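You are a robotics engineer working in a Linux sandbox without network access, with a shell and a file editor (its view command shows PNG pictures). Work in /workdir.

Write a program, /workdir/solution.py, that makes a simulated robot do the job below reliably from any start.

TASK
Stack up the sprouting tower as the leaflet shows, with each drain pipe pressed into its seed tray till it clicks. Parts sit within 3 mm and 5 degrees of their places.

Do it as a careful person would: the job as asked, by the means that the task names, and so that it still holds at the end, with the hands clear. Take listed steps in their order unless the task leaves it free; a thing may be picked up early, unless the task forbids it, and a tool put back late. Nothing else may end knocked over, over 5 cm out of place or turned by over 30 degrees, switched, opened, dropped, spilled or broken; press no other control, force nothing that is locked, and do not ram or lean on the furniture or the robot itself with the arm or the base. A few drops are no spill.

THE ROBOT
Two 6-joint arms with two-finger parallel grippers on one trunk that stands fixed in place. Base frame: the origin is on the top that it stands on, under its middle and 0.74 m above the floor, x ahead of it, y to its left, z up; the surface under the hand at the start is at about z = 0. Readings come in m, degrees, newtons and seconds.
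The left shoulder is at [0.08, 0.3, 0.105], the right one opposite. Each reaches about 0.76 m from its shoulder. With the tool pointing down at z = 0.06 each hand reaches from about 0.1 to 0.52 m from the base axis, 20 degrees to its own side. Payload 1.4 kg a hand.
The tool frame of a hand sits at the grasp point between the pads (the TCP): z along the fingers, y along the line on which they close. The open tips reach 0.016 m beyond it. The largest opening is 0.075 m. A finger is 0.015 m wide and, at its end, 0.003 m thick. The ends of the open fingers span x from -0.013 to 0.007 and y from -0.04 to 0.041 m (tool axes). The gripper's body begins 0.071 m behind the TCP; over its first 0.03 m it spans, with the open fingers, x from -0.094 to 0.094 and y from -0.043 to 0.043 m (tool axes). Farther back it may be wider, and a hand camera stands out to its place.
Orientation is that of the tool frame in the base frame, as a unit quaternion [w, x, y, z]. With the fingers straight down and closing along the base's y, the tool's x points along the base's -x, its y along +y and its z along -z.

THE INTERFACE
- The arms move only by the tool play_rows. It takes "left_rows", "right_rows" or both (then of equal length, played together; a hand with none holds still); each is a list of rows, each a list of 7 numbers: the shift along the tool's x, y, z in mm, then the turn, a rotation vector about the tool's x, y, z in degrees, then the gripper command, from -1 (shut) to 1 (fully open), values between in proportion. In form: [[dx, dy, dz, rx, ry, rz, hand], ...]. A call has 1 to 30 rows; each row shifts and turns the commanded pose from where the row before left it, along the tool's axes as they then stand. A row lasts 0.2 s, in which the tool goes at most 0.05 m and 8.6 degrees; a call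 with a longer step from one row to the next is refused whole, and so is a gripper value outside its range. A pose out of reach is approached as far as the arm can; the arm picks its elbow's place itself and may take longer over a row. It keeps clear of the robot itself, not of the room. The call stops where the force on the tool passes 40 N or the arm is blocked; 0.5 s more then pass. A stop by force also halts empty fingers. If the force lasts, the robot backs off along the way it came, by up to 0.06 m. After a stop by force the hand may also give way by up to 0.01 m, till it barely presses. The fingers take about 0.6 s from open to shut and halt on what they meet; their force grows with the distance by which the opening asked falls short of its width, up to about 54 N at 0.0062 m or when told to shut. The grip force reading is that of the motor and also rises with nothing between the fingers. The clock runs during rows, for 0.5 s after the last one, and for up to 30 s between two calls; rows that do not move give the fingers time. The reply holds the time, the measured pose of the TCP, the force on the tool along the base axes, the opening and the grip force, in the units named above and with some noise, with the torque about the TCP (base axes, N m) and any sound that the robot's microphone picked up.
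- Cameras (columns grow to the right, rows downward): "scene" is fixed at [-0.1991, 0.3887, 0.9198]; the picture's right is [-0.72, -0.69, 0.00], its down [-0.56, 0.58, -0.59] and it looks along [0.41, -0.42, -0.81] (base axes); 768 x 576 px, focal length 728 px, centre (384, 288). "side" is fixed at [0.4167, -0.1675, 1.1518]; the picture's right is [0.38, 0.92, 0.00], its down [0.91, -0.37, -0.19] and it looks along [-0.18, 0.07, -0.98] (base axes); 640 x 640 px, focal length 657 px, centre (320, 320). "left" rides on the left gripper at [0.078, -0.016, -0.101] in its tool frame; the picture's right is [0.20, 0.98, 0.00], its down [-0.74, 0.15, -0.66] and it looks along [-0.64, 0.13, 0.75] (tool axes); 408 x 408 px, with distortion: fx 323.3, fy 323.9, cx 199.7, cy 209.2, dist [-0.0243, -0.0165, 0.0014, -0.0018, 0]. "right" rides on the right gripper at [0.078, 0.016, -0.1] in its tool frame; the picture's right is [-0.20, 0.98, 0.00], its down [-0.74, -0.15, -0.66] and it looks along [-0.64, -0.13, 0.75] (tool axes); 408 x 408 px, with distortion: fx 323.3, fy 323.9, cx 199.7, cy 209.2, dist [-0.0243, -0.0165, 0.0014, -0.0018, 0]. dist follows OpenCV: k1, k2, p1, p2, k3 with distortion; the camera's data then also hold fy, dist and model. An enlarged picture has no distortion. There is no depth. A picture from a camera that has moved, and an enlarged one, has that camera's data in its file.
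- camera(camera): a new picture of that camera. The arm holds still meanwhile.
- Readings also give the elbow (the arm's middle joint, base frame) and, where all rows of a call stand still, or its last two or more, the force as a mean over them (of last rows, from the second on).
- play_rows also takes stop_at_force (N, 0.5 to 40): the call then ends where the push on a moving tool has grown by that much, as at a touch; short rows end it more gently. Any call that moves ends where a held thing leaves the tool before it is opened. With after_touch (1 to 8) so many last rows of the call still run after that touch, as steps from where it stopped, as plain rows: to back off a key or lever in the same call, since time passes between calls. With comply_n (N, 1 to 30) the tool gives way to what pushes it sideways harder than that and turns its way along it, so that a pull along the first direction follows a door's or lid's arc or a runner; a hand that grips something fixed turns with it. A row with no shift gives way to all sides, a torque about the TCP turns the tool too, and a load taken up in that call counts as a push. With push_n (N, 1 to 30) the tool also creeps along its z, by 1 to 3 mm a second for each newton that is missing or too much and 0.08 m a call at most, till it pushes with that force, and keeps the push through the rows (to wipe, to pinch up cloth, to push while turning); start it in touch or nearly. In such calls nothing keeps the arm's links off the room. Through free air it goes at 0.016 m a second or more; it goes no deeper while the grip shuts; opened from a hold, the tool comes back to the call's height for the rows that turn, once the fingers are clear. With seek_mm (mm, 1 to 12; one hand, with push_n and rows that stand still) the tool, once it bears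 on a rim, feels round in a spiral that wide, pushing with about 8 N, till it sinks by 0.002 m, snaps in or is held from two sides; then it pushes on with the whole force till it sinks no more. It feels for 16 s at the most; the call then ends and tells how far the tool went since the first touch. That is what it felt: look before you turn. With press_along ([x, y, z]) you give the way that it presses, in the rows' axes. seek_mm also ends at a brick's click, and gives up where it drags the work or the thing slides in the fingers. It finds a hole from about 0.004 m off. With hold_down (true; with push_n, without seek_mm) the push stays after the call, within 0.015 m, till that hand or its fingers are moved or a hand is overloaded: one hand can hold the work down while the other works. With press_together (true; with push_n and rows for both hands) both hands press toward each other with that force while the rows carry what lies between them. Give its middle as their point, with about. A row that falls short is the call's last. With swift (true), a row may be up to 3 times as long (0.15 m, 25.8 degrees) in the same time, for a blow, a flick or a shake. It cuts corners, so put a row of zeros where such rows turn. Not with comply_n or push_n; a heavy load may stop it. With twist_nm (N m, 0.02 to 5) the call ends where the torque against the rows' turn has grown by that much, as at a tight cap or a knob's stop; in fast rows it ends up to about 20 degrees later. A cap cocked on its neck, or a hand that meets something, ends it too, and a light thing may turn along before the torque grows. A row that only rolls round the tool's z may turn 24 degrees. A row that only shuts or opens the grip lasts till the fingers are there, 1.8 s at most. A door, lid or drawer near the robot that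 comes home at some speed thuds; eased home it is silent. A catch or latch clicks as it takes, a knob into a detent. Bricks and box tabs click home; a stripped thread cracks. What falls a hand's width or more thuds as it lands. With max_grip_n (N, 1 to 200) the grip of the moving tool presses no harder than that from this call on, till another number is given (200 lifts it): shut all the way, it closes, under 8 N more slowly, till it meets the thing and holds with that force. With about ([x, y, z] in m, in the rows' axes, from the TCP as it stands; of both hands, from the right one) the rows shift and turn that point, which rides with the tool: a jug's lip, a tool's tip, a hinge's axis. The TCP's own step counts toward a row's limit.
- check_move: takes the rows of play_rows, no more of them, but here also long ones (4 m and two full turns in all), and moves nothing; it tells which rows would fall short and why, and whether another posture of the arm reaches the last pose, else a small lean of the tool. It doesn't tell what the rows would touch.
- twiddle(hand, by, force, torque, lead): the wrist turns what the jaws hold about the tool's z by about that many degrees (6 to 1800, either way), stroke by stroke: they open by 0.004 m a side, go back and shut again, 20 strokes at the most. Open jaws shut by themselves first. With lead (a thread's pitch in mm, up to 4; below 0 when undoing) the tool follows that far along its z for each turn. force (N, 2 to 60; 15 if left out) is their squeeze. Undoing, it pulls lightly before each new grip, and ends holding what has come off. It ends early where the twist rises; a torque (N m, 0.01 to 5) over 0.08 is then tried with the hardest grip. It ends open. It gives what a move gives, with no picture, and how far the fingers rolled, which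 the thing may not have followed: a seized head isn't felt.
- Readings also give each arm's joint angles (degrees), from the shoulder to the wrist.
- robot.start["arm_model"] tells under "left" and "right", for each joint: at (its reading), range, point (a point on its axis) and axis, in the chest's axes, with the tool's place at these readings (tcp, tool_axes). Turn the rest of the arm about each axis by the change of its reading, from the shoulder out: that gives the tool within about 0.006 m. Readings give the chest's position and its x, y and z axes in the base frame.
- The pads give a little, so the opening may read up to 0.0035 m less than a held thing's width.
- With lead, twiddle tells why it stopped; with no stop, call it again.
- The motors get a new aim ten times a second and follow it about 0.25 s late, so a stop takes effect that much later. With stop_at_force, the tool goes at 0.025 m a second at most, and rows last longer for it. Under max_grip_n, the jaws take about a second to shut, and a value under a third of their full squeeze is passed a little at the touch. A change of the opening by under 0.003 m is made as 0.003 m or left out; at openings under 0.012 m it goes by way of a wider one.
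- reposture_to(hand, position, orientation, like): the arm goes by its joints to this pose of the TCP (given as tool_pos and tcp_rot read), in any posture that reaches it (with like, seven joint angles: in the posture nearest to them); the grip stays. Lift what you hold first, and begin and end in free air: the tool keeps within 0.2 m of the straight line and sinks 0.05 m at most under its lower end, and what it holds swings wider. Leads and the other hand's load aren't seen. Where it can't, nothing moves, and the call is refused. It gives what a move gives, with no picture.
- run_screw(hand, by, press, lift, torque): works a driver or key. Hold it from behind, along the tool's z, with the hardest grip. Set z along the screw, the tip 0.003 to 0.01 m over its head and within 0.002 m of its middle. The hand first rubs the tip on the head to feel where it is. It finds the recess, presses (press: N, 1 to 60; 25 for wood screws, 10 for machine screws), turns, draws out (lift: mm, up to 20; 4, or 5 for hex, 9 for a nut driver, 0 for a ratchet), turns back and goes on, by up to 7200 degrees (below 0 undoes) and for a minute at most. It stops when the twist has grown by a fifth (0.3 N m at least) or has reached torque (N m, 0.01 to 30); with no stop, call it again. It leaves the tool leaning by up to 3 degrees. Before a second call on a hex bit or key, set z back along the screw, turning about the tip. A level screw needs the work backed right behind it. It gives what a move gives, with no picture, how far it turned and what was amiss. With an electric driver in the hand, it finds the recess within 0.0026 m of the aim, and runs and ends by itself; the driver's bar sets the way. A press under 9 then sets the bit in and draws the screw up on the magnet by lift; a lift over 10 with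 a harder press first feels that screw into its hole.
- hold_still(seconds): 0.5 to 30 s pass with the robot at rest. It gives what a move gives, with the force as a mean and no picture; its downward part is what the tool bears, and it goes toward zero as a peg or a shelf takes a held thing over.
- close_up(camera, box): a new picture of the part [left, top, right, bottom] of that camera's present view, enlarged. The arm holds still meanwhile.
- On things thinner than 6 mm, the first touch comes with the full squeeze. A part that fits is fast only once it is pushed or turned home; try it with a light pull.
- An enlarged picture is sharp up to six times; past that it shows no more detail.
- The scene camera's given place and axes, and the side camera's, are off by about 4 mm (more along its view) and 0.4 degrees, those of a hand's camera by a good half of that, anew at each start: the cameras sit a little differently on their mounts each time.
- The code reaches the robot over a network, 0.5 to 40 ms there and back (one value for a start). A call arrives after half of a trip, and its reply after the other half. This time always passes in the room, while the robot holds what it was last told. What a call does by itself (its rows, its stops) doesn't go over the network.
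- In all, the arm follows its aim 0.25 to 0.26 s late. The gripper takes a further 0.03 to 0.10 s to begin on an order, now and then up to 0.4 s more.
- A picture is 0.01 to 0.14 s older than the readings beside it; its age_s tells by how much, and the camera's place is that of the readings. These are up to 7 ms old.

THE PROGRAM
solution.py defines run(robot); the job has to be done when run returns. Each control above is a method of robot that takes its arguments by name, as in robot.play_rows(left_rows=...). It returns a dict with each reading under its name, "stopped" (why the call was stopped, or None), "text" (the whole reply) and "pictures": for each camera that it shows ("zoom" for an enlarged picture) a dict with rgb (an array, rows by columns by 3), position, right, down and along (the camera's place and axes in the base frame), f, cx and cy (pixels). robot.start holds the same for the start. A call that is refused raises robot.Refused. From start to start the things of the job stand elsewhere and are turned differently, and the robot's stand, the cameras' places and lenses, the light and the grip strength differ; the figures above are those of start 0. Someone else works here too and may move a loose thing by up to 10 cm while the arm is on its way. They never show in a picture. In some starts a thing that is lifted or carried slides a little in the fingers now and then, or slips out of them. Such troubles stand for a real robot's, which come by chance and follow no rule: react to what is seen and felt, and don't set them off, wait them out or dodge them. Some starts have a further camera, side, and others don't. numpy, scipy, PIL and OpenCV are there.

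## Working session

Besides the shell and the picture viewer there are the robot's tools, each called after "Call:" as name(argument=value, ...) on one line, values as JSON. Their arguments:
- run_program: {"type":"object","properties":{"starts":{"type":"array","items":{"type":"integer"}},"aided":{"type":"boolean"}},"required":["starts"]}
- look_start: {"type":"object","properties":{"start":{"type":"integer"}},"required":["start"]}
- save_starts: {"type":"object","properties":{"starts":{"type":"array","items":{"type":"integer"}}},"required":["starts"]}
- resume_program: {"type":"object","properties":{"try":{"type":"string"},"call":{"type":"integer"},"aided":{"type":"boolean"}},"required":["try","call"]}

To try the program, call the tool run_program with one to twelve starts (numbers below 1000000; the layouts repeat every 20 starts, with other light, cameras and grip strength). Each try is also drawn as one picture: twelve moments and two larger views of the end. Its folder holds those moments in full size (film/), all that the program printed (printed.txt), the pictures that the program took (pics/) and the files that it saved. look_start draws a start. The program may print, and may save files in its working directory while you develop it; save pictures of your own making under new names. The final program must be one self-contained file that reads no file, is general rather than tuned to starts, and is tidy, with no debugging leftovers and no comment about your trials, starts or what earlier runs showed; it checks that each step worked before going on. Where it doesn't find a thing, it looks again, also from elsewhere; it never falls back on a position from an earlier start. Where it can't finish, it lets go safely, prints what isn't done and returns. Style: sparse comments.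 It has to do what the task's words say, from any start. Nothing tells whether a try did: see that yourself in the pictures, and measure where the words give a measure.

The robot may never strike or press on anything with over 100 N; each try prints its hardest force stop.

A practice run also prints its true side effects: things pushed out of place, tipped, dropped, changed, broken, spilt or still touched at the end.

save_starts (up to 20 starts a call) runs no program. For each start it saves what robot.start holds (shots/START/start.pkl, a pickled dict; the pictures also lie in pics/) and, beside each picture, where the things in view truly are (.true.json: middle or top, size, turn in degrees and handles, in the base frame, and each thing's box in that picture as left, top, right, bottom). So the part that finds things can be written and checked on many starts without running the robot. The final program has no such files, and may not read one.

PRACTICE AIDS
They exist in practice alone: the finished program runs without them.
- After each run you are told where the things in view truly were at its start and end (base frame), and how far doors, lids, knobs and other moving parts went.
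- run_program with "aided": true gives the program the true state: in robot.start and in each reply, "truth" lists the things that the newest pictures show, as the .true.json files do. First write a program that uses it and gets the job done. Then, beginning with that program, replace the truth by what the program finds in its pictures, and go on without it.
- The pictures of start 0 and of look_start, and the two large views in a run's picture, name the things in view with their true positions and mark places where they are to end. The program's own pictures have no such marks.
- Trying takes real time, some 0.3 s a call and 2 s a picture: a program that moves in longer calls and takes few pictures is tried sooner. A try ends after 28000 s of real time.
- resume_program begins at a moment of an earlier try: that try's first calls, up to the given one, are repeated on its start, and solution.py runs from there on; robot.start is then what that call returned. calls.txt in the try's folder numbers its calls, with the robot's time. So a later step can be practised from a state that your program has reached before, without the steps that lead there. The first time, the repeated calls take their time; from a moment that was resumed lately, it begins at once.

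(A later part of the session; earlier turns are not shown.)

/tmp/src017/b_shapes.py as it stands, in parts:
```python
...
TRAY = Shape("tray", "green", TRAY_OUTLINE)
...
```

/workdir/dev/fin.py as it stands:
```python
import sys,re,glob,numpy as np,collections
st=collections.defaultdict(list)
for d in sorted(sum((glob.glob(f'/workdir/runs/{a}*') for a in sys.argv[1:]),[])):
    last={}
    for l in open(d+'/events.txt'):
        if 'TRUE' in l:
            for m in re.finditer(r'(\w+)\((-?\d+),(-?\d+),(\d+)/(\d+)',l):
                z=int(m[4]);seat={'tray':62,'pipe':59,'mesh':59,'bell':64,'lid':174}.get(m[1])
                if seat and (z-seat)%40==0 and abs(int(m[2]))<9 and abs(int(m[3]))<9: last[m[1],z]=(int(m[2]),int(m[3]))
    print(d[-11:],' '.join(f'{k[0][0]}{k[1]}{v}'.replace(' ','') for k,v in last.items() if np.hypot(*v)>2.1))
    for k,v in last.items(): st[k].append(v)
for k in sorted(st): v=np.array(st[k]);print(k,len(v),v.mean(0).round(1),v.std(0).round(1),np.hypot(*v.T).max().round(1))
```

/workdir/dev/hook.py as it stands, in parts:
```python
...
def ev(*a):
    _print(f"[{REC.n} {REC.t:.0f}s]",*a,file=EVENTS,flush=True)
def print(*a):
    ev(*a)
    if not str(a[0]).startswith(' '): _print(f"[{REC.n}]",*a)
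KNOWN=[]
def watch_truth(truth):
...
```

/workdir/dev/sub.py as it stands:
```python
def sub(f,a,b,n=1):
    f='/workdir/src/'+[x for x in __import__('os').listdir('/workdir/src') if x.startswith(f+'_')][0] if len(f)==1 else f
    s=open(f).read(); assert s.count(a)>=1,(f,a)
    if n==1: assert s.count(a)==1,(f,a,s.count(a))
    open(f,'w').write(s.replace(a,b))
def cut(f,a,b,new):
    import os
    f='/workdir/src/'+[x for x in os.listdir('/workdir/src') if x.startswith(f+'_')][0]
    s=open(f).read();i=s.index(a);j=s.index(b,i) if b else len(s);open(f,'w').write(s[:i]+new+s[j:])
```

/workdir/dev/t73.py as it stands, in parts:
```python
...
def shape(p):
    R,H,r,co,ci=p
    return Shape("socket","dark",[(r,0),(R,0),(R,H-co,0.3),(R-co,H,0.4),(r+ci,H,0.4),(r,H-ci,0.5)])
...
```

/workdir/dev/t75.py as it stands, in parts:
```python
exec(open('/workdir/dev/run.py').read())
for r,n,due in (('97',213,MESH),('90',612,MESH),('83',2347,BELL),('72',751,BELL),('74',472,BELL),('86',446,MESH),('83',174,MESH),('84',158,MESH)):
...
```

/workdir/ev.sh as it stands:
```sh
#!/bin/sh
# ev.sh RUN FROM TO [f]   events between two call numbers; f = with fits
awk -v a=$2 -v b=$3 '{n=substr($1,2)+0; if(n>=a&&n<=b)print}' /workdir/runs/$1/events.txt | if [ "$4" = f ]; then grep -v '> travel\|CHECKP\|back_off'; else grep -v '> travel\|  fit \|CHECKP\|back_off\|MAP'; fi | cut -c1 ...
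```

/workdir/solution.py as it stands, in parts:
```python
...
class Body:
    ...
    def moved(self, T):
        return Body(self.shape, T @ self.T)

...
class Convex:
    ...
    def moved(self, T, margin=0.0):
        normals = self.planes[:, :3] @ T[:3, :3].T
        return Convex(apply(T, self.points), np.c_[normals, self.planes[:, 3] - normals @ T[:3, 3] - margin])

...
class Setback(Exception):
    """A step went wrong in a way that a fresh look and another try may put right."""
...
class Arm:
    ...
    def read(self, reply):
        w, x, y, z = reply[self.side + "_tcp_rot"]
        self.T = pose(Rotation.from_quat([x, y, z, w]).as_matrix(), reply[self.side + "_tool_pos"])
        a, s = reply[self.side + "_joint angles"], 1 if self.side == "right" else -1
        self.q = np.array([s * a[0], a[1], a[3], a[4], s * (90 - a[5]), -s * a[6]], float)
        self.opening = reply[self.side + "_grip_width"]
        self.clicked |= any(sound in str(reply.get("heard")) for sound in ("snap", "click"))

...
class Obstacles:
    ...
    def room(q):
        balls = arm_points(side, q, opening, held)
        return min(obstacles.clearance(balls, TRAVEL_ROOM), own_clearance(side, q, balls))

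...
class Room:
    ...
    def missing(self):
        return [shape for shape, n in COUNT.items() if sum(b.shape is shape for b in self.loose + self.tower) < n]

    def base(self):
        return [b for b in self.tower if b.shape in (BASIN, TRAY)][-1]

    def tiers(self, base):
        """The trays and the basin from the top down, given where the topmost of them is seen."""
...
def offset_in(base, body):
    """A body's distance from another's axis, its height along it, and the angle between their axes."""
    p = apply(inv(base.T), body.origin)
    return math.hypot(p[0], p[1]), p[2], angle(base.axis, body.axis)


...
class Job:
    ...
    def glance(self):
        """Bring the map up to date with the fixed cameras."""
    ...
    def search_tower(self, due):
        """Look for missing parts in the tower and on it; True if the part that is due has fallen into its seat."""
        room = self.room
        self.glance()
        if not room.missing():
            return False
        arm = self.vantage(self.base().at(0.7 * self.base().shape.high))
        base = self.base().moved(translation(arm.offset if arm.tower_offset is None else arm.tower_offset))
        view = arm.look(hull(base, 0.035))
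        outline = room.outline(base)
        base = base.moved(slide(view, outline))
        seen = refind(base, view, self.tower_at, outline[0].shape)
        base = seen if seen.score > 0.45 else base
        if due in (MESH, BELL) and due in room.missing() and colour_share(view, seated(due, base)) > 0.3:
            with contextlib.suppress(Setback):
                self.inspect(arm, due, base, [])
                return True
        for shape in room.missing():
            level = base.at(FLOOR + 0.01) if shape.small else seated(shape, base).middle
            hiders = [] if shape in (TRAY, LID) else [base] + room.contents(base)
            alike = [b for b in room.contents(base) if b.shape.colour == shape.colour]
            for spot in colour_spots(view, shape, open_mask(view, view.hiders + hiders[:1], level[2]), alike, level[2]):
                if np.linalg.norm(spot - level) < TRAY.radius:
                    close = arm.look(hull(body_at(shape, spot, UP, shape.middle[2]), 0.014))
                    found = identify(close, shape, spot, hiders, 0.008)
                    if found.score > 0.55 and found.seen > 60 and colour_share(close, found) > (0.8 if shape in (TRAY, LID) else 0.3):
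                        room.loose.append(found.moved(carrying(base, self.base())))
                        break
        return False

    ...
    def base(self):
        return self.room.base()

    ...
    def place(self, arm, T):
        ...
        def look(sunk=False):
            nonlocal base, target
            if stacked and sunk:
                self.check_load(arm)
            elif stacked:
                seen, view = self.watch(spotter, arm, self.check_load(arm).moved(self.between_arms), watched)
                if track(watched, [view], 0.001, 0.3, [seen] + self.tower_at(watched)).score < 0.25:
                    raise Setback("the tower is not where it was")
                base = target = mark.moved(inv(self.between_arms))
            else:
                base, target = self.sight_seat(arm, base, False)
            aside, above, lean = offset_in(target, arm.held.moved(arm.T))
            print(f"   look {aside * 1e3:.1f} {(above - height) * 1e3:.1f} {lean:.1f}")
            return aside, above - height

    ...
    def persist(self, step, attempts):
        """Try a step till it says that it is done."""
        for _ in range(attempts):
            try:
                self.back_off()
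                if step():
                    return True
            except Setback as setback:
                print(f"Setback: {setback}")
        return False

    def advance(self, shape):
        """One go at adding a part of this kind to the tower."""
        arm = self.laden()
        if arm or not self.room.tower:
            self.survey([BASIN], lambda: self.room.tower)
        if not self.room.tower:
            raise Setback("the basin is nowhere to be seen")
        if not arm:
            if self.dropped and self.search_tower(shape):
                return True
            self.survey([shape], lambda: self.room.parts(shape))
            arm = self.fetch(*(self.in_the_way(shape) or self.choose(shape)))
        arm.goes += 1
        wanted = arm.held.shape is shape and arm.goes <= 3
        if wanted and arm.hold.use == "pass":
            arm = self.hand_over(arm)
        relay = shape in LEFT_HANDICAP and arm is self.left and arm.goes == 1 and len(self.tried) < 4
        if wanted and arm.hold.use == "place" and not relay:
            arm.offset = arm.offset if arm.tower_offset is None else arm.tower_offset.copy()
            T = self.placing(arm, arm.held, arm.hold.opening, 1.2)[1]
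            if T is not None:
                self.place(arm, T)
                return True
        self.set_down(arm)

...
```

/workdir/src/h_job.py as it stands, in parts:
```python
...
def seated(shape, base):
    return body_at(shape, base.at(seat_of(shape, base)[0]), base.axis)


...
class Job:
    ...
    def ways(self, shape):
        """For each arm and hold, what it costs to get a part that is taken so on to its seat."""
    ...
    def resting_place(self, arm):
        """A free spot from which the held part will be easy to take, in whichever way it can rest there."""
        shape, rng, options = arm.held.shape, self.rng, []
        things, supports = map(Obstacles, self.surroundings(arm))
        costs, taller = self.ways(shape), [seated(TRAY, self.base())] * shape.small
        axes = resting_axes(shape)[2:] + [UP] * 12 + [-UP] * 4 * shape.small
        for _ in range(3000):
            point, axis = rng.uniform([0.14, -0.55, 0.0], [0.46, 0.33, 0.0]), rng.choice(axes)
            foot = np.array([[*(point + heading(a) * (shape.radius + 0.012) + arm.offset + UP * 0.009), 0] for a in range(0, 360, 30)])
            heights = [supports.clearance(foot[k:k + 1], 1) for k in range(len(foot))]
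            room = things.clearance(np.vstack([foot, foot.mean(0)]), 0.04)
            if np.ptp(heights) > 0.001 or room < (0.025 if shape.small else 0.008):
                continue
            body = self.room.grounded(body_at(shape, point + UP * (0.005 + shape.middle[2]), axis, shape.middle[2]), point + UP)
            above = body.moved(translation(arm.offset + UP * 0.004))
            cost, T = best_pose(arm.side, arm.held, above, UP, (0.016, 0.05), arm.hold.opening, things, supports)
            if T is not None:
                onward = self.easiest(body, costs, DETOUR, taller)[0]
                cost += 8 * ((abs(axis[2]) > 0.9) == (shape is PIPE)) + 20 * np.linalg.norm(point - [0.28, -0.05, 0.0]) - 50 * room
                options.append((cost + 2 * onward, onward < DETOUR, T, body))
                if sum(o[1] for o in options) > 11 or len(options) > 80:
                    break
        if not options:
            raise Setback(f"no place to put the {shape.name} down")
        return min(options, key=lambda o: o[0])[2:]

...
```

```bash
cd /workdir; cat > /tmp/p.py <<'E'
import sys; sys.path.insert(0,'/workdir/dev')
from sub import *
sub('g','''    def base(self):
        return [b''','''    def base(self):
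        if not self.tower:
            raise Setback("the basin is nowhere to be seen")
        return [b''')
sub('h','''        if not self.room.tower:
            raise Setback("the basin is nowhere to be seen")
        if not arm:
            if self.dropped''','''        if not arm:
            if self.dropped''')
sub('h','''        room = self.room
        self.glance()
        if not room.missing():''','''        room, known = self.room, list(self.room.tower)
        self.glance()
        room.tower = room.tower or known  # a fallen tray may hide the basin
        if not room.missing():''')
sub('h','''            except Setback as setback:
                print(f"Setback: {setback}")''','''            except Exception as trouble:
                print(f"{type(trouble).__name__}: {trouble}")''')
sub('h','''            aside, above, lean = offset_in(target, arm.held.moved(arm.T))
            print(f"   look {aside * 1e3:.1f} {(above - height) * 1e3:.1f} {lean:.1f}")
''','''            aside, above, _ = offset_in(target, arm.held.moved(arm.T))
            print(f"   look {aside * 1e3:.1f} {(above - height) * 1e3:.1f} {_:.1f}")
''')
E
python3 /tmp/p.py
cat > build.sh <<'E'
cd /workdir; if [ "$1" = final ]; then cat src/*.py | grep -v '^ *print(f\?"   ' > solution.py; else cat src/*.py dev/hook.py > solution.py; fi; python3 -m py_compile solution.py
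E
python3 - <<'E'
s=open('/workdir/dev/hook.py').read()
s=s.replace("def print(*a):\n    ev(*a)\n","def print(*a):\n    ev(*a)\n    if sys.exc_info()[0] not in (None,Setback): ev(traceback.format_exc())\n")
open('/workdir/dev/hook.py','w').write(s)
E
sh build.sh; grep -n "def advance" -A22 solution.py
```

```text
2275:    def advance(self, shape):
2276-        """One go at adding a part of this kind to the tower."""
2277-        arm = self.laden()
2278-        if arm or not self.room.tower:
2279-            self.survey([BASIN], lambda: self.room.tower)
2280-        if not arm:
2281-            if self.dropped and self.search_tower(shape):
2282-                return True
2283-            self.survey([shape], lambda: self.room.parts(shape))
2284-            arm = self.fetch(*(self.in_the_way(shape) or self.choose(shape)))
2285-        arm.goes += 1
2286-        wanted = arm.held.shape is shape and arm.goes <= 3
2287-        if wanted and arm.hold.use == "pass":
2288-            arm = self.hand_over(arm)
2289-        relay = shape in LEFT_HANDICAP and arm is self.left and arm.goes == 1 and len(self.tried) < 4
2290-        if wanted and arm.hold.use == "place" and not relay:
2291-            arm.offset = arm.offset if arm.tower_offset is None else arm.tower_offset.copy()
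2292-            T = self.placing(arm, arm.held, arm.hold.opening, 1.2)[1]
2293-            if T is not None:
2294-                self.place(arm, T)
2295-                return True
2296-        self.set_down(arm)
2297-
```

```bash
cd /workdir; cat > /tmp/p.py <<'E'
import sys; sys.path.insert(0,'/workdir/dev')
from sub import *
sub('h','''        costs, taller = self.ways(shape), [seated(TRAY, self.base())] * shape.small
''','''        costs = self.ways(shape) if self.room.tower else {}
        taller = [seated(TRAY, self.base())] if costs and shape.small else []
''')
E
python3 /tmp/p.py; sh build.sh; cp -r src /tmp/src_0023; df -h /workdir | tail -1; du -sh runs
```

```text
/dev/vda        252G   15G   67G  18% /
13G	runs
```

Call:
run_program(starts=[85,89,92,93,94,95,98,99,60,61,63,64], aided=true)

```text
start 85: the program ran to its end; ended at 1102 s after 1160 calls; force stops 0; side effects: none; picture: runs/023_start85/film.png
truly, at the start (base frame, m): sprouter basin middle [0.365, -0.12, 0.023], turned -42.0 degrees; seed tray middle [0.266, 0.244, 0.03], turned -78.0 degrees; seed mesh middle [0.407, -0.302, 0.017], turned -88.0 degrees; siphon bell middle [0.293, 0.105, 0.022], turned 75.0 degrees; seed tray middle [0.473, 0.193, 0.032], turned -96.0 degrees; seed mesh middle [0.461, -0.496, 0.017], turned 39.0 degrees; siphon bell middle [0.26, 0.043, 0.022], turned -90.0 degrees; seed tray middle [0.437, 0.043, 0.032], turned -90.0 degrees; seed mesh middle [0.266, -0.47, 0.017], turned 88.0 degrees; siphon bell middle [0.26, -0.001, 0.022], turned -90.0 degrees; sprouter lid middle [0.23, -0.315, 0.024], turned -12.0 degrees; drain pipe middle [0.337, 0.08, 0.015], turned -34.0 degrees; drain pipe middle [0.202, 0.153, 0.007],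 turned -117.0 degrees; drain pipe middle [0.348, 0.119, 0.015], turned -88.0 degrees; sprouting tower mesh board middle [0.338, -0.377, 0.004], turned -88.0 degrees; sprouting tower tray board middle [0.365, 0.115, 0.009], turned -90.0 degrees
truly, at the end (base frame, m): sprouter basin middle [0.366, -0.12, 0.023], turned -42.0 degrees; seed tray middle [0.365, -0.121, 0.062], turned -118.0 degrees; seed mesh middle [0.364, -0.12, 0.059], turned -57.0 degrees; siphon bell middle [0.366, -0.122, 0.144], turned 54.0 degrees; seed tray middle [0.365, -0.121, 0.102], turned -124.0 degrees; seed mesh middle [0.365, -0.122, 0.139], turned 90.0 degrees; siphon bell middle [0.364, -0.122, 0.104], turned -121.0 degrees; seed tray middle [0.366, -0.121, 0.142], turned -111.0 degrees; seed mesh middle [0.364, -0.122, 0.099], turned 157.0 degrees; siphon bell middle [0.364, -0.12, 0.064], turned -119.0 degrees; sprouter lid middle [0.367, -0.12, 0.174], turned 58.0 degrees; drain pipe middle [0.365, -0.121, 0.059], turned 134.0 degrees; drain pipe middle [0.366, -0.121, 0.139], turned -151.0 degrees; drain pipe middle [0.365, -0.121, 0.099], turned 41.0 degrees; pepper relish jar middle [0.097, 0.535, 0.022], turned -99.0 degrees; berry jam jar middle [0.179, 0.535, 0.022], turned -81.0 degrees
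[214] Setback: the fingers did not get round the pipe
cpu 75

start 89: the program ran to its end; ended at 962 s after 970 calls; force stops 0; side effects: none; picture: runs/023_start89/film.png
truly, at the start (base frame, m): sprouter basin middle [0.328, -0.061, 0.023], turned -80.0 degrees; seed tray middle [0.224, 0.268, 0.029], turned -122.0 degrees; seed mesh middle [0.427, -0.239, 0.017], turned -89.0 degrees; siphon bell middle [0.26, 0.137, 0.022], turned -90.0 degrees; seed tray middle [0.444, 0.276, 0.032], turned -106.0 degrees; seed mesh middle [0.41, -0.433, 0.017], turned 7.0 degrees; siphon bell middle [0.233, 0.092, 0.022], turned -68.0 degrees; seed tray middle [0.437, 0.093, 0.032], turned -90.0 degrees; seed mesh middle [0.229, -0.43, 0.017], turned -122.0 degrees; siphon bell middle [0.267, 0.043, 0.022], turned 158.0 degrees; sprouter lid middle [0.283, -0.241, 0.024], turned -89.0 degrees; drain pipe middle [0.352, 0.11, 0.015], turned -111.0 degrees; drain pipe middle [0.32, 0.093, 0.022], turned -90.0 degrees; drain pipe middle [0.32, 0.049, 0.022], turned -90.0 degrees; sprouting tower mesh board middle [0.356, -0.312, 0.004], turned -89.0 degrees; sprouting tower tray board middle [0.365, 0.165, 0.009], turned -90.0 degrees
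truly, at the end (base frame, m): sprouter basin middle [0.328, -0.061, 0.023], turned -80.0 degrees; seed tray middle [0.328, -0.061, 0.062], turned -161.0 degrees; seed mesh middle [0.327, -0.061, 0.099], turned -60.0 degrees; siphon bell middle [0.329, -0.061, 0.144], turned -110.0 degrees; seed tray middle [0.329, -0.061, 0.142], turned 153.0 degrees; seed mesh middle [0.328, -0.061, 0.139], turned 66.0 degrees; siphon bell middle [0.328, -0.061, 0.104], turned -88.0 degrees; seed tray middle [0.328, -0.061, 0.102], turned -89.0 degrees; seed mesh middle [0.329, -0.062, 0.059], turned -42.0 degrees; siphon bell middle [0.328, -0.062, 0.064], turned 138.0 degrees; sprouter lid middle [0.33, -0.061, 0.174], turned -60.0 degrees; drain pipe middle [0.329, -0.061, 0.139], turned 122.0 degrees; drain pipe middle [0.328, -0.061, 0.059], turned -129.0 degrees; drain pipe middle [0.328, -0.061, 0.099], turned -100.0 degrees; label feeder middle [0.326, 0.59, 0.038], turned -90.0 degrees; sprouting tower mesh board middle [0.356, -0.312, 0.004], turned -89.0 degrees
cpu 71

start 92: the program ran to its end; ended at 1136 s after 1113 calls; force stops 0; side effects: none; picture: runs/023_start92/film.png
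truly, at the start (base frame, m): sprouter basin middle [0.301, -0.141, 0.023], turned -82.0 degrees; seed tray middle [0.236, 0.216, 0.03], turned -38.0 degrees; seed mesh middle [0.402, -0.302, 0.017], turned 152.0 degrees; siphon bell middle [0.242, 0.084, 0.022], turned -95.0 degrees; seed tray middle [0.479, 0.179, 0.031], turned -166.0 degrees; seed mesh middle [0.461, -0.5, 0.017], turned -66.0 degrees; siphon bell middle [0.238, 0.04, 0.022], turned -95.0 degrees; seed tray middle [0.414, 0.023, 0.032], turned -95.0 degrees; seed mesh middle [0.258, -0.52, 0.016], turned -157.0 degrees; siphon bell middle [0.234, -0.004, 0.022], turned -95.0 degrees; sprouter lid middle [0.251, -0.371, 0.024], turned 98.0 degrees; drain pipe middle [0.374, 0.131, 0.015], turned -15.0 degrees; drain pipe middle [0.293, -0.009, 0.022], turned -95.0 degrees; sprouting tower mesh board middle [0.365, -0.375, 0.004], turned -90.0 degrees; sprouting tower tray board middle [0.349, 0.102, 0.009], turned -95.0 degrees; sprouting tower leaflet middle [0.614, -0.131, 0.133], turned -89.0 degrees
truly, at the end (base frame, m): sprouter basin middle [0.301, -0.141, 0.023], turned -82.0 degrees; seed tray middle [0.301, -0.14, 0.062], turned -88.0 degrees; seed mesh middle [0.302, -0.139, 0.059], turned -177.0 degrees; seed tray middle [0.301, -0.139, 0.142], turned 80.0 degrees; seed mesh middle [0.301, -0.14, 0.139], turned 4.0 degrees; siphon bell middle [0.301, -0.138, 0.104], turned -124.0 degrees; seed tray middle [0.301, -0.139, 0.102], turned -114.0 degrees; seed mesh middle [0.301, -0.138, 0.099], turned -66.0 degrees; siphon bell middle [0.302, -0.14, 0.064], turned -115.0 degrees; sprouter lid middle [0.302, -0.14, 0.174], turned 168.0 degrees; drain pipe middle [0.301, -0.139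, 0.139], turned 0.0 degrees; drain pipe middle [0.301, -0.14, 0.059], turned -117.0 degrees; plum jam jar middle [0.179, 0.615, 0.022], turned -90.0 degrees; melon jam jar middle [0.097, 0.615, 0.022], turned -81.0 degrees; address label middle [0.3, 0.54, 0.075], turned -90.0 degrees; berry jam jar middle [0.179, 0.535, 0.022], turned -81.0 degrees
[469] Setback: the fingers did not get round the pipe
cpu 76

start 93: the program ran to its end; ended at 990 s after 1024 calls; force stops 0; side effects: none; picture: runs/023_start93/film.png
truly, at the start (base frame, m): sprouter basin middle [0.349, -0.117, 0.023], turned -99.0 degrees; seed tray middle [0.305, 0.21, 0.032], turned 128.0 degrees; seed mesh middle [0.437, -0.303, 0.017], turned -90.0 degrees; siphon bell middle [0.258, 0.079, 0.022], turned -90.0 degrees; seed tray middle [0.473, 0.21, 0.031], turned 164.0 degrees; seed mesh middle [0.446, -0.499, 0.017], turned -22.0 degrees; siphon bell middle [0.249, 0.039, 0.022], turned -179.0 degrees; seed tray middle [0.436, 0.036, 0.032], turned -90.0 degrees; seed mesh middle [0.266, -0.503, 0.017], turned -135.0 degrees; siphon bell middle [0.259, -0.009, 0.022], turned -90.0 degrees; sprouter lid middle [0.259, -0.294, 0.024], turned 44.0 degrees; drain pipe middle [0.318, 0.079, 0.022], turned -90.0 degrees; drain pipe middle [0.354, 0.044, 0.015], turned -65.0 degrees; drain pipe middle [0.319, -0.009, 0.022], turned -90.0 degrees; sprouting tower mesh board middle [0.365, -0.375, 0.004], turned -90.0 degrees; sprouting tower tray board middle [0.363, 0.108, 0.009], turned -90.0 degrees
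truly, at the end (base frame, m): sprouter basin middle [0.35, -0.116, 0.023], turned -99.0 degrees; seed tray middle [0.351, -0.115, 0.062], turned 90.0 degrees; seed mesh middle [0.35, -0.116, 0.099], turned -60.0 degrees; siphon bell middle [0.348, -0.116, 0.144], turned -119.0 degrees; seed tray middle [0.349, -0.116, 0.142], turned 63.0 degrees; seed mesh middle [0.349, -0.116, 0.139], turned 28.0 degrees; siphon bell middle [0.35, -0.116, 0.104], turned 151.0 degrees; seed tray middle [0.35, -0.116, 0.102], turned -120.0 degrees; seed mesh middle [0.35, -0.114, 0.059], turned -65.0 degrees; siphon bell middle [0.351, -0.114, 0.064], turned -117.0 degrees; sprouter lid middle [0.349, -0.117, 0.174], turned 94.0 degrees; drain pipe middle [0.35, -0.116, 0.099], turned -131.0 degrees; drain pipe middle [0.349, -0.116, 0.139], turned 48.0 degrees; drain pipe middle [0.351, -0.115, 0.059], turned -138.0 degrees; lemon curd jar middle [0.015, 0.535, 0.022], turned -90.0 degrees; pepper relish jar middle [0.097, 0.535, 0.022], turned -99.0 degrees
cpu 62

start 94: the program ran to its end; ended at 1108 s after 1326 calls; force stops 0; side effects: none; picture: runs/023_start94/film.png
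truly, at the start (base frame, m): sprouter basin middle [0.374, -0.069, 0.023], turned 148.0 degrees; seed tray middle [0.258, 0.243, 0.032], turned 89.0 degrees; seed mesh middle [0.437, -0.253, 0.017], turned -90.0 degrees; siphon bell middle [0.26, 0.137, 0.022], turned -90.0 degrees; seed tray middle [0.474, 0.265, 0.031], turned 59.0 degrees; seed mesh middle [0.495, -0.442, 0.017], turned -7.0 degrees; siphon bell middle [0.26, 0.093, 0.022], turned -90.0 degrees; seed tray middle [0.437, 0.093, 0.032], turned -90.0 degrees; seed mesh middle [0.262, -0.47, 0.016], turned -137.0 degrees; siphon bell middle [0.26, 0.049, 0.022], turned -90.0 degrees; sprouter lid middle [0.305, -0.243, 0.024], turned 99.0 degrees; drain pipe middle [0.297, 0.052, 0.015], turned -61.0 degrees; drain pipe middle [0.208, 0.15, 0.012], turned -161.0 degrees; drain pipe middle [0.353, 0.054, 0.015], turned 13.0 degrees; sprouting tower mesh board middle [0.365, -0.325, 0.004], turned -90.0 degrees; sprouting tower tray board middle [0.365, 0.165, 0.009], turned -90.0 degrees
truly, at the end (base frame, m): sprouter basin middle [0.377, -0.066, 0.023], turned 147.0 degrees; seed tray middle [0.258, 0.243, 0.032], turned 89.0 degrees; seed mesh middle [0.377, -0.065, 0.059], turned -71.0 degrees; siphon bell middle [0.26, -0.143, 0.014], turned -121.0 degrees; seed tray middle [0.474, 0.265, 0.031], turned 59.0 degrees; seed mesh middle [0.495, -0.442, 0.017], turned -7.0 degrees; siphon bell middle [0.18, -0.096, 0.014], turned -105.0 degrees; seed tray middle [0.378, -0.065, 0.062], turned -108.0 degrees; seed mesh middle [0.262, -0.47, 0.016], turned -137.0 degrees; siphon bell middle [0.377, -0.065, 0.064], turned -120.0 degrees; sprouter lid middle [0.305, -0.243, 0.024], turned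 99.0 degrees; drain pipe middle [0.297, 0.052, 0.015], turned -61.0 degrees; drain pipe middle [0.208, 0.15, 0.012], turned -161.0 degrees; drain pipe middle [0.378, -0.065, 0.059], turned 165.0 degrees; address label middle [0.3, 0.59, 0.075], turned -90.0 degrees; sprouting tower mesh board middle [0.365, -0.325, 0.004], turned -90.0 degrees
[55] Setback: the tray has gone from its place
[536] Setback: the right arm stopped: out of reach
[629] Setback: the bell did not go down to its seat
[682] Setback: the bell did not go down to its seat
[738] Setback: the bell did not go down to its seat
[806] Setback: the bell did not go down to its seat
[860] Setback: the bell did not go down to its seat
[902] Setback: the bell did not go down to its seat
[984] Setback: the bell did not go down to its seat
[1046] Setback: the bell did not go down to its seat
[1096] Setback: the bell did not go down to its seat
[1214] Setback: the bell did not go down to its seat
[1260] Setback: the bell did not go down to its seat
[1318] Setback: the bell did not go down to its seat
[1318] Not done: bell, tray, pipe, mesh, bell, tray, pipe, mesh, bell, lid
cpu 80

start 95: the program ran to its end; ended at 1290 s after 1219 calls; force stops 0; side effects: none; picture: runs/023_start95/film.png
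truly, at the start (base frame, m): sprouter basin middle [0.359, -0.114, 0.023], turned -86.0 degrees; seed tray middle [0.245, 0.228, 0.03], turned -174.0 degrees; seed mesh middle [0.437, -0.303, 0.017], turned -90.0 degrees; siphon bell middle [0.286, 0.135, 0.022], turned -173.0 degrees; seed tray middle [0.444, 0.254, 0.032], turned -105.0 degrees; seed mesh middle [0.509, -0.457, 0.016], turned 77.0 degrees; siphon bell middle [0.212, 0.041, 0.013], turned -90.0 degrees; seed tray middle [0.437, 0.043, 0.032], turned -90.0 degrees; seed mesh middle [0.234, -0.473, 0.017], turned 90.0 degrees; siphon bell middle [0.214, -0.001, 0.013], turned -90.0 degrees; sprouter lid middle [0.259, -0.276, 0.024], turned 60.0 degrees; drain pipe middle [0.345, 0.075, 0.015], turned -26.0 degrees; drain pipe middle [0.397, 0.157, 0.015], turned 74.0 degrees; sprouting tower mesh board middle [0.365, -0.375, 0.004], turned -90.0 degrees; sprouting tower tray board middle [0.365, 0.115, 0.009], turned -90.0 degrees; sprouting tower leaflet middle [0.61, -0.13, 0.133], turned -90.0 degrees
truly, at the end (base frame, m): sprouter basin middle [0.359, -0.114, 0.023], turned -86.0 degrees; seed tray middle [0.358, -0.115, 0.062], turned 137.0 degrees; seed mesh middle [0.359, -0.114, 0.099], turned -60.0 degrees; siphon bell middle [0.358, -0.115, 0.064], turned 157.0 degrees; seed tray middle [0.358, -0.114, 0.142], turned 135.0 degrees; seed mesh middle [0.359, -0.114, 0.139], turned 127.0 degrees; siphon bell middle [0.359, -0.114, 0.144], turned 142.0 degrees; seed tray middle [0.358, -0.115, 0.102], turned -97.0 degrees; seed mesh middle [0.358, -0.114, 0.059], turned 170.0 degrees; siphon bell middle [0.358, -0.115, 0.104], turned -76.0 degrees; sprouter lid middle [0.358, -0.115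, 0.174], turned 100.0 degrees; drain pipe middle [0.358, -0.114, 0.139], turned 129.0 degrees; drain pipe middle [0.358, -0.115, 0.059], turned 73.0 degrees; berry jam jar middle [0.179, 0.535, 0.022], turned -81.0 degrees; address label middle [0.3, 0.54, 0.075], turned -90.0 degrees; plum jam jar middle [0.179, 0.615, 0.022], turned -90.0 degrees
[469] Setback: the fingers missed the pipe
[785] Setback: the left arm stopped: out of reach
[855] Setback: the pipe is not where it was
cpu 87

start 98: the program ran to its end; ended at 1034 s after 993 calls; force stops 0; side effects: none; picture: runs/023_start98/film.png
truly, at the start (base frame, m): sprouter basin middle [0.304, -0.073, 0.023], turned 132.0 degrees; seed tray middle [0.264, 0.302, 0.03], turned 147.0 degrees; seed mesh middle [0.437, -0.253, 0.017], turned -90.0 degrees; siphon bell middle [0.27, 0.188, 0.022], turned -142.0 degrees; seed tray middle [0.466, 0.31, 0.029], turned -146.0 degrees; seed mesh middle [0.449, -0.418, 0.017], turned -133.0 degrees; siphon bell middle [0.233, 0.099, 0.022], turned -90.0 degrees; seed tray middle [0.437, 0.093, 0.032], turned -90.0 degrees; seed mesh middle [0.256, -0.41, 0.017], turned 35.0 degrees; siphon bell middle [0.26, 0.049, 0.022], turned -90.0 degrees; sprouter lid middle [0.293, -0.253, 0.024], turned -90.0 degrees; drain pipe middle [0.326, 0.116, 0.016], turned -136.0 degrees; drain pipe middle [0.32, 0.093, 0.022], turned -90.0 degrees; drain pipe middle [0.32, 0.049, 0.022], turned -90.0 degrees; sprouting tower mesh board middle [0.365, -0.325, 0.004], turned -90.0 degrees; sprouting tower tray board middle [0.365, 0.165, 0.009], turned -90.0 degrees
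truly, at the end (base frame, m): sprouter basin middle [0.304, -0.073, 0.023], turned 132.0 degrees; seed tray middle [0.303, -0.072, 0.142], turned 25.0 degrees; seed mesh middle [0.304, -0.072, 0.099], turned -63.0 degrees; siphon bell middle [0.303, -0.073, 0.144], turned -171.0 degrees; seed tray middle [0.303, -0.073, 0.102], turned 106.0 degrees; seed mesh middle [0.302, -0.072, 0.139], turned -74.0 degrees; siphon bell middle [0.303, -0.072, 0.104], turned -119.0 degrees; seed tray middle [0.303, -0.072, 0.062], turned -89.0 degrees; seed mesh middle [0.302, -0.073, 0.059], turned 104.0 degrees; siphon bell middle [0.303, -0.073, 0.064], turned -109.0 degrees; sprouter lid middle [0.303, -0.073, 0.174], turned -54.0 degrees; drain pipe middle [0.303, -0.072, 0.139], turned 49.0 degrees; drain pipe middle [0.303, -0.073, 0.099], turned -86.0 degrees; drain pipe middle [0.303, -0.072, 0.059], turned -99.0 degrees; berry jam jar middle [0.179, 0.585, 0.022], turned -81.0 degrees; pepper relish jar middle [0.097, 0.585, 0.022], turned -99.0 degrees
[61] Setback: the pipe can't be seen in the fingers
[358] Setback: the left arm stopped: out of reach
[729] Setback: no free path for the left arm
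cpu 77

start 99: the program ran to its end; ended at 1045 s after 996 calls; force stops 0; side effects: none; picture: runs/023_start99/film.png
truly, at the start (base frame, m): sprouter basin middle [0.304, -0.128, 0.023], turned -80.0 degrees; seed tray middle [0.277, 0.262, 0.03], turned 179.0 degrees; seed mesh middle [0.418, -0.282, 0.017], turned -100.0 degrees; siphon bell middle [0.276, 0.122, 0.022], turned 67.0 degrees; seed tray middle [0.486, 0.252, 0.029], turned 72.0 degrees; seed mesh middle [0.475, -0.52, 0.016], turned -47.0 degrees; siphon bell middle [0.26, 0.043, 0.022], turned -90.0 degrees; seed tray middle [0.437, 0.043, 0.032], turned -90.0 degrees; seed mesh middle [0.251, -0.459, 0.017], turned 27.0 degrees; siphon bell middle [0.26, -0.001, 0.022], turned -90.0 degrees; sprouter lid middle [0.222, -0.293, 0.023], turned -171.0 degrees; drain pipe middle [0.345, 0.127, 0.015], turned 96.0 degrees; drain pipe middle [0.357, 0.08, 0.015], turned -4.0 degrees; drain pipe middle [0.306, -0.013, 0.015], turned -147.0 degrees; sprouting tower mesh board middle [0.365, -0.375, 0.004], turned -90.0 degrees; sprouting tower tray board middle [0.365, 0.115, 0.009], turned -90.0 degrees
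truly, at the end (base frame, m): sprouter basin middle [0.304, -0.128, 0.023], turned -80.0 degrees; seed tray middle [0.305, -0.128, 0.102], turned 141.0 degrees; seed mesh middle [0.305, -0.129, 0.059], turned -60.0 degrees; siphon bell middle [0.304, -0.128, 0.144], turned 47.0 degrees; seed tray middle [0.304, -0.128, 0.142], turned -48.0 degrees; seed mesh middle [0.304, -0.127, 0.139], turned 27.0 degrees; siphon bell middle [0.305, -0.129, 0.104], turned -110.0 degrees; seed tray middle [0.304, -0.128, 0.062], turned -120.0 degrees; seed mesh middle [0.305, -0.128, 0.099], turned 107.0 degrees; siphon bell middle [0.304, -0.129, 0.064], turned -99.0 degrees; sprouter lid middle [0.305, -0.128, 0.174], turned -111.0 degrees; drain pipe middle [0.305, -0.128, 0.099], turned 102.0 degrees; drain pipe middle [0.304, -0.128, 0.139], turned 41.0 degrees; drain pipe middle [0.304, -0.128, 0.059], turned 105.0 degrees; label feeder middle [0.326, 0.54, 0.038], turned -90.0 degrees; sprouting tower mesh board middle [0.365, -0.375, 0.004], turned -90.0 degrees
cpu 65

start 60: the program ran to its end; ended at 1052 s after 996 calls; force stops 0; side effects: none; picture: runs/023_start60/film.png
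truly, at the start (base frame, m): sprouter basin middle [0.261, -0.133, 0.023], turned -29.0 degrees; seed tray middle [0.245, 0.259, 0.031], turned 52.0 degrees; seed mesh middle [0.387, -0.303, 0.017], turned -90.0 degrees; siphon bell middle [0.191, 0.123, 0.022], turned -147.0 degrees; seed tray middle [0.452, 0.25, 0.029], turned 93.0 degrees; seed mesh middle [0.382, -0.492, 0.017], turned -115.0 degrees; siphon bell middle [0.214, 0.073, 0.022], turned -138.0 degrees; seed tray middle [0.387, 0.043, 0.032], turned -90.0 degrees; seed mesh middle [0.172, -0.484, 0.016], turned -130.0 degrees; siphon bell middle [0.434, 0.133, 0.022], turned 91.0 degrees; sprouter lid middle [0.243, -0.303, 0.024], turned -90.0 degrees; drain pipe middle [0.21, 0.029, 0.015], turned -40.0 degrees; drain pipe middle [0.356, 0.153, 0.015], turned -44.0 degrees; drain pipe middle [0.306, 0.014, 0.015], turned -38.0 degrees; sprouting tower mesh board middle [0.315, -0.375, 0.004], turned -90.0 degrees; sprouting tower tray board middle [0.315, 0.115, 0.009], turned -90.0 degrees
truly, at the end (base frame, m): sprouter basin middle [0.261, -0.133, 0.023], turned -29.0 degrees; seed tray middle [0.26, -0.134, 0.062], turned 12.0 degrees; seed mesh middle [0.261, -0.133, 0.059], turned -50.0 degrees; siphon bell middle [0.261, -0.132, 0.104], turned -177.0 degrees; seed tray middle [0.26, -0.133, 0.142], turned 19.0 degrees; seed mesh middle [0.259, -0.133, 0.139], turned -44.0 degrees; siphon bell middle [0.261, -0.134, 0.064], turned -168.0 degrees; seed tray middle [0.26, -0.133, 0.102], turned -101.0 degrees; seed mesh middle [0.26, -0.132, 0.099], turned -21.0 degrees; siphon bell middle [0.26, -0.133, 0.144], turned 79.0 degrees; sprouter lid middle [0.261, -0.133, 0.174], turned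 -20.0 degrees; drain pipe middle [0.26, -0.133, 0.099], turned 43.0 degrees; drain pipe middle [0.26, -0.133, 0.139], turned 58.0 degrees; drain pipe middle [0.26, -0.134, 0.059], turned 165.0 degrees; address label middle [0.25, 0.54, 0.075], turned -90.0 degrees; label feeder middle [0.276, 0.54, 0.038], turned -90.0 degrees
cpu 61

start 61: the program ran to its end; ended at 1083 s after 1010 calls; force stops 0; side effects: none; picture: runs/023_start61/film.png
truly, at the start (base frame, m): sprouter basin middle [0.286, -0.124, 0.023], turned -90.0 degrees; seed tray middle [0.248, 0.21, 0.031], turned -18.0 degrees; seed mesh middle [0.411, -0.3, 0.017], turned -90.0 degrees; siphon bell middle [0.281, 0.089, 0.022], turned -176.0 degrees; seed tray middle [0.496, 0.255, 0.029], turned -10.0 degrees; seed mesh middle [0.39, -0.453, 0.017], turned -174.0 degrees; siphon bell middle [0.202, 0.085, 0.013], turned 79.0 degrees; seed tray middle [0.437, 0.043, 0.032], turned -90.0 degrees; seed mesh middle [0.224, -0.516, 0.016], turned 57.0 degrees; siphon bell middle [0.272, -0.009, 0.022], turned 148.0 degrees; sprouter lid middle [0.223, -0.294, 0.024], turned -54.0 degrees; drain pipe middle [0.35, 0.031, 0.015], turned 156.0 degrees; drain pipe middle [0.287, 0.052, 0.015], turned 149.0 degrees; drain pipe middle [0.32, -0.001, 0.022], turned -90.0 degrees; sprouting tower mesh board middle [0.339, -0.372, 0.004], turned -90.0 degrees; sprouting tower tray board middle [0.365, 0.115, 0.009], turned -90.0 degrees
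truly, at the end (base frame, m): sprouter basin middle [0.286, -0.124, 0.023], turned -90.0 degrees; seed tray middle [0.286, -0.124, 0.062], turned -58.0 degrees; seed mesh middle [0.286, -0.123, 0.059], turned -51.0 degrees; siphon bell middle [0.285, -0.125, 0.104], turned 163.0 degrees; seed tray middle [0.286, -0.124, 0.142], turned -40.0 degrees; siphon bell middle [0.286, -0.124, 0.144], turned -78.0 degrees; seed tray middle [0.286, -0.124, 0.102], turned -89.0 degrees; seed mesh middle [0.286, -0.124, 0.139], turned 157.0 degrees; siphon bell middle [0.286, -0.124, 0.064], turned 127.0 degrees; sprouter lid middle [0.287, -0.124, 0.174], turned 16.0 degrees; drain pipe middle [0.286, -0.124, 0.099], turned 136.0 degrees; drain pipe middle [0.286, -0.124, 0.139], turned 66.0 degrees; drain pipe middle [0.286, -0.124, 0.059], turned -170.0 degrees; lemon curd jar middle [0.015, 0.535, 0.022], turned -90.0 degrees; pepper relish jar middle [0.097, 0.535, 0.022], turned -99.0 degrees; berry jam jar middle [0.179, 0.535, 0.022], turned -81.0 degrees
[350] Setback: the pipe lies otherwise than thought
[359] Setback: the pipe has gone from its place
[546] Setback: the bell lies otherwise than thought
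[578] Setback: the bell can't be seen in the fingers
cpu 92

start 63: the program ran to its end; ended at 1053 s after 1033 calls; force stops 0; side effects: none; picture: runs/023_start63/film.png
truly, at the start (base frame, m): sprouter basin middle [0.282, -0.119, 0.023], turned -101.0 degrees; seed tray middle [0.314, 0.204, 0.032], turned -178.0 degrees; seed mesh middle [0.437, -0.303, 0.017], turned -90.0 degrees; siphon bell middle [0.26, 0.087, 0.022], turned -90.0 degrees; seed tray middle [0.477, 0.237, 0.03], turned -8.0 degrees; seed mesh middle [0.454, -0.462, 0.017], turned 86.0 degrees; siphon bell middle [0.26, 0.043, 0.022], turned -90.0 degrees; seed tray middle [0.437, 0.043, 0.032], turned -90.0 degrees; seed mesh middle [0.261, -0.457, 0.017], turned 107.0 degrees; siphon bell middle [0.26, -0.001, 0.022], turned -90.0 degrees; sprouter lid middle [0.222, -0.303, 0.023], turned -163.0 degrees; drain pipe middle [0.32, 0.087, 0.022], turned -90.0 degrees; drain pipe middle [0.411, 0.139, 0.015], turned 32.0 degrees; drain pipe middle [0.355, -0.064, 0.008], turned 90.0 degrees; sprouting tower mesh board middle [0.365, -0.375, 0.004], turned -90.0 degrees; sprouting tower tray board middle [0.365, 0.115, 0.009], turned -90.0 degrees
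truly, at the end (base frame, m): sprouter basin middle [0.282, -0.119, 0.023], turned -101.0 degrees; seed tray middle [0.281, -0.12, 0.062], turned 143.0 degrees; seed mesh middle [0.283, -0.122, 0.099], turned -50.0 degrees; siphon bell middle [0.282, -0.119, 0.144], turned -110.0 degrees; seed tray middle [0.282, -0.12, 0.142], turned -109.0 degrees; seed mesh middle [0.282, -0.119, 0.139], turned 149.0 degrees; siphon bell middle [0.283, -0.121, 0.104], turned -112.0 degrees; seed tray middle [0.282, -0.121, 0.102], turned -109.0 degrees; seed mesh middle [0.281, -0.12, 0.059], turned -172.0 degrees; siphon bell middle [0.281, -0.12, 0.064], turned -111.0 degrees; sprouter lid middle [0.282, -0.119, 0.174], turned -82.0 degrees; drain pipe middle [0.281, -0.12, 0.059], turned -109.0 degrees; drain pipe middle [0.282, -0.12, 0.139], turned 92.0 degrees; drain pipe middle [0.282, -0.121, 0.099], turned 81.0 degrees; sprouting tower mesh board middle [0.365, -0.375, 0.004], turned -90.0 degrees
cpu 70

start 64: the program ran to its end; ended at 1095 s after 1109 calls; force stops 0; side effects: none; picture: runs/023_start64/film.png
truly, at the start (base frame, m): sprouter basin middle [0.318, -0.132, 0.023], turned -29.0 degrees; seed tray middle [0.306, 0.222, 0.032], turned -174.0 degrees; seed mesh middle [0.397, -0.296, 0.017], turned -88.0 degrees; siphon bell middle [0.26, 0.087, 0.022], turned -90.0 degrees; seed tray middle [0.49, 0.214, 0.03], turned -62.0 degrees; seed mesh middle [0.423, -0.475, 0.017], turned -58.0 degrees; siphon bell middle [0.26, 0.043, 0.022], turned -90.0 degrees; seed tray middle [0.437, 0.043, 0.032], turned -90.0 degrees; seed mesh middle [0.248, -0.514, 0.016], turned 83.0 degrees; siphon bell middle [0.26, -0.001,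 0.022], turned -90.0 degrees; sprouter lid middle [0.236, -0.324, 0.024], turned -162.0 degrees; drain pipe middle [0.222, 0.051, 0.01], turned 151.0 degrees; drain pipe middle [0.335, 0.133, 0.015], turned 131.0 degrees; drain pipe middle [0.32, -0.001, 0.022], turned -90.0 degrees; sprouting tower mesh board middle [0.327, -0.37, 0.004], turned -88.0 degrees; sprouting tower tray board middle [0.365, 0.115, 0.009], turned -90.0 degrees
truly, at the end (base frame, m): sprouter basin middle [0.318, -0.132, 0.023], turned -29.0 degrees; seed tray middle [0.318, -0.131, 0.062], turned 146.0 degrees; seed mesh middle [0.318, -0.13, 0.059], turned -55.0 degrees; siphon bell middle [0.315, -0.13, 0.144], turned -135.0 degrees; seed tray middle [0.316, -0.13, 0.142], turned -171.0 degrees; seed mesh middle [0.315, -0.129, 0.139], turned -2.0 degrees; siphon bell middle [0.317, -0.131, 0.104], turned -120.0 degrees; seed tray middle [0.317, -0.131, 0.102], turned -119.0 degrees; seed mesh middle [0.317, -0.131, 0.099], turned 163.0 degrees; siphon bell middle [0.318, -0.131, 0.064], turned -119.0 degrees; sprouter lid middle [0.317, -0.131, 0.174], turned -162.0 degrees; drain pipe middle [0.316, -0.13, 0.139], turned 2.0 degrees; drain pipe middle [0.317, -0.131, 0.099], turned 132.0 degrees; drain pipe middle [0.318, -0.131, 0.059], turned -117.0 degrees; sprouting tower mesh board middle [0.327, -0.37, 0.004], turned -88.0 degrees
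[762] Setback: the pipe can't be seen in the fingers
[767] Setback: the pipe can't be seen in the fingers
[772] Setback: the pipe can't be seen in the fingers
[777] Setback: the pipe can't be seen in the fingers
[814] Setback: no free path for the right arm
cpu 71
```

```bash
cd /workdir; W=190 ./ev.sh 023_start94 400 640 | grep -v "> sight\|< sight\|jar" | head -150
```

```text
[401 387s]    look 1.1 16.3 2.9
[403 389s]     TRUE mesh(3,1,77/3)
[406 390s]     TRUE mesh(2,1,77/3)
[406 390s]    look 0.6 17.9 2.9
[407 391s]     TRUE mesh(2,0,77/3)
[408 392s]     TRUE mesh(1,1,76/3)
[409 392s]     TRUE mesh(2,2,76/3)
[410 393s]     TRUE mesh(2,2,75/3)
[411 394s]     TRUE mesh(2,2,71/4)
[416 398s]     TRUE mesh(2,2,68/4)
[417 398s]     TRUE mesh(2,2,67/4)
[418 399s]     TRUE mesh(2,2,68/4)
[420 401s]     TRUE mesh(2,2,66/5)
[421 401s]     TRUE mesh(2,2,65/4)
[423 403s]     TRUE mesh(2,2,63/5)
[424 403s]    look 1.2 4.1 4.7
[426 404s]     TRUE mesh(3,2,63/5)
[427 405s]     TRUE mesh(3,2,63/4)
[429 406s]    look 0.9 4.1 4.6
[430 407s]     TRUE mesh(3,2,59/0)
[432 410s]    inspect mesh 0.80 1.4 -0.2 0.2
[432 410s] > survey (bell) <function Job.advanc
[434 410s] > choose bell
[434 410s] < choose (bell@[0.268 0.047 0.02 ]/1,112 right hold2) cpu 0.3
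[434 410s] > fetch bell@[0.268 0.047 0.02 ]/1,112 right
[441 416s] > close_in right bell@[0.256 0.078 0.029]/6,-125
[456 430s] < fetch right cpu 1.2
[456 430s] > place right [ 0.379 -0.049  0.086]
[457 433s]     TRUE bell(9,5,118/5)
[460 436s]     TRUE bell(4,1,91/1)
[462 436s]    look 2.3 27.8 1.7
[465 437s]    look 2.0 27.2 1.8
[466 438s]     TRUE bell(2,0,86/1)
[467 439s]     TRUE bell(2,1,87/1)
[470 441s]     TRUE bell(3,3,90/2)
[471 442s]     TRUE bell(2,2,88/2)
[473 443s]     TRUE bell(3,2,88/2)
[475 443s]    look 0.9 24.7 2.4
[481 446s]    look 0.7 24.8 2.4
[482 447s]     TRUE bell(1,1,88/2)
[483 448s]     TRUE bell(1,1,87/2)
[484 449s]     TRUE bell(1,1,86/1)
[485 450s]     TRUE bell(1,1,86/2)
[486 450s]     TRUE bell(2,2,87/2)
[487 451s]     TRUE bell(2,2,86/2)
[488 452s]     TRUE bell(3,3,85/2)
[489 453s]     TRUE bell(3,3,81/1)
[490 453s]     TRUE bell(3,2,81/1)
[491 454s]     TRUE bell(2,2,81/1)
[492 455s]     TRUE bell(2,1,81/1)
[494 456s]     TRUE bell(3,3,81/1)
[495 457s]     TRUE bell(4,3,81/1)
[497 459s]     TRUE bell(3,2,81/1)
[499 459s]    look 0.6 17.2 1.3
[500 460s]     TRUE bell(2,2,81/1)
[501 460s]     TRUE bell(2,2,78/1)
[503 462s]     TRUE bell(2,2,77/0)
[505 463s]     TRUE bell(2,2,76/0)
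[506 464s]     TRUE bell(3,2,76/0)
[507 465s]     TRUE bell(3,2,75/0)
[508 465s]     TRUE bell(3,3,75/0)
[509 466s]     TRUE bell(3,2,72/0)
[510 467s]     TRUE bell(3,2,71/0)
[512 467s]    look 0.8 7.5 0.4
[520 472s]    look 0.9 7.5 0.3
[528 476s]    look 1.0 7.3 0.3
[535 483s]     TRUE bell(2,2,64/0)
[536 483s] Setback: the right arm stopped: out of reach
[537 486s] > survey (bell) <function Job.advanc
[539 486s] > choose bell
[539 486s] < choose (bell@[0.268 0.091 0.021]/1,120 right hold2) cpu 0.2
[539 486s] > fetch bell@[0.268 0.091 0.021]/1,120 right
[545 493s] > close_in right bell@[0.254 0.122 0.029]/6,-123
[567 512s] < fetch right cpu 1.2
[567 512s] > place right [ 0.38  -0.05   0.093]
[568 516s]     TRUE bell(6,4,121/6)
[571 518s]     TRUE bell(5,3,95/2)
[573 518s]    look 3.6 31.0 2.2
[574 520s]     TRUE bell(4,1,90/1)
[576 520s]    look 1.9 26.8 2.0
[577 521s]     TRUE bell(4,1,90/2)
[584 524s]    look 1.5 26.5 2.5
[586 526s]     TRUE bell(3,1,90/2)
[588 528s]     TRUE bell(2,2,64/1)
[589 528s]     TRUE bell(2,2,64/0)
[590 529s]     TRUE bell(2,2,64/1)
[592 529s]    look 0.8 26.2 2.2
[594 531s]     TRUE bell(2,1,90/2)
[595 532s]     TRUE bell(2,1,89/2)
[598 532s]    look 0.2 25.9 2.1
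[599 533s]     TRUE mesh(2,2,59/0) tray(1,1,62/0) bell(1,2,64/1) pipe(1,1,59/0)
[601 535s]     TRUE bell(2,2,64/1)
[603 536s]     TRUE bell(2,2,89/2) bell(2,2,64/0)
[606 538s]     TRUE tray(2,1,62/0) pipe(2,1,59/0)
[607 540s]     TRUE bell(2,2,89/1)
[609 540s]    look 0.4 25.6 1.8
[614 544s]     TRUE basin@[ 0.374 -0.068  0.023]/0
[620 547s]    look 0.3 25.6 1.7
[624 550s]     TRUE mesh(3,1,59/0)
[629 554s] Setback: the bell did not go down to its seat
[630 557s]     TRUE mesh(2,1,59/0) bell(-4,-3,148/0)
[630 557s] > survey (basin) <function Job.advanc
[631 557s]     TRUE bell(-4,-3,147/0)
[632 557s] > place right [ 0.381 -0.05   0.094]
[633 559s]     TRUE bell(7,2,120/6)
[636 562s]     TRUE bell(3,-2,90/1)
[638 562s]    look 2.6 26.7 1.5
[639 563s]     TRUE basin@[ 0.375 -0.068  0.023]/0 bell(2,0,90/1) bell(1,1,64/2)
```

```bash
cd /workdir; python3 dev/fin.py 023; grep -h "out of reach" runs/02[03]*/printed.txt | wc -l; grep -c "out of reach" runs/02[03]*/printed.txt | grep -v ":0"
```

```text
023_start60 
023_start61 
023_start63 m99(1,-3) b104(1,-2)
023_start64 m139(-3,3) t142(-2,2) p139(-2,2) b144(-3,2)
023_start85 m99(-2,-2) b104(-2,-2) m139(-1,-2)
023_start89 
023_start92 m59(1,2) m99(0,3) b104(0,3) m179(-1,2)
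023_start93 b64(1,2) m179(-2,-1)
023_start94 m59(1,2) b144(-8,-5)
023_start95 m179(-3,-3) l214(-1,3)
023_start98 m139(-2,1)
023_start99 
('bell', 64) 12 [-0.2  0. ] [0.8 1. ] 2.2
('bell', 104) 11 [-0.4 -0.1] [0.9 1.4] 3.0
('bell', 144) 12 [-1.2 -0.2] [2.3 1.7] 9.4
('lid', 174) 11 [0.2 0. ] [1.  0.6] 2.0
('lid', 214) 2 [0. 2.] [1. 1.] 3.2
('mesh', 59) 12 [-0.2  0.5] [1.1 1.2] 2.2
('mesh', 99) 12 [-0.1  0.1] [1.  1.4] 3.2
('mesh', 139) 11 [-0.8  0.4] [1.  1.1] 4.2
('mesh', 179) 6 [-1.5 -0.7] [0.8 1.5] 4.2
('pipe', 59) 12 [-0.2  0.1] [0.7 0.9] 1.4
('pipe', 99) 11 [-0.4 -0.1] [0.6 1. ] 2.0
('pipe', 139) 11 [-0.5  0.3] [0.8 1. ] 2.8
('tray', 62) 12 [-0.2  0.1] [0.7 0.9] 1.4
('tray', 102) 11 [-0.4 -0.1] [0.6 1. ] 2.0
('tray', 142) 11 [-0.5  0.3] [0.8 1. ] 2.8
4
runs/020_start88/printed.txt:1
runs/023_start94/printed.txt:1
runs/023_start95/printed.txt:1
runs/023_start98/printed.txt:1
```

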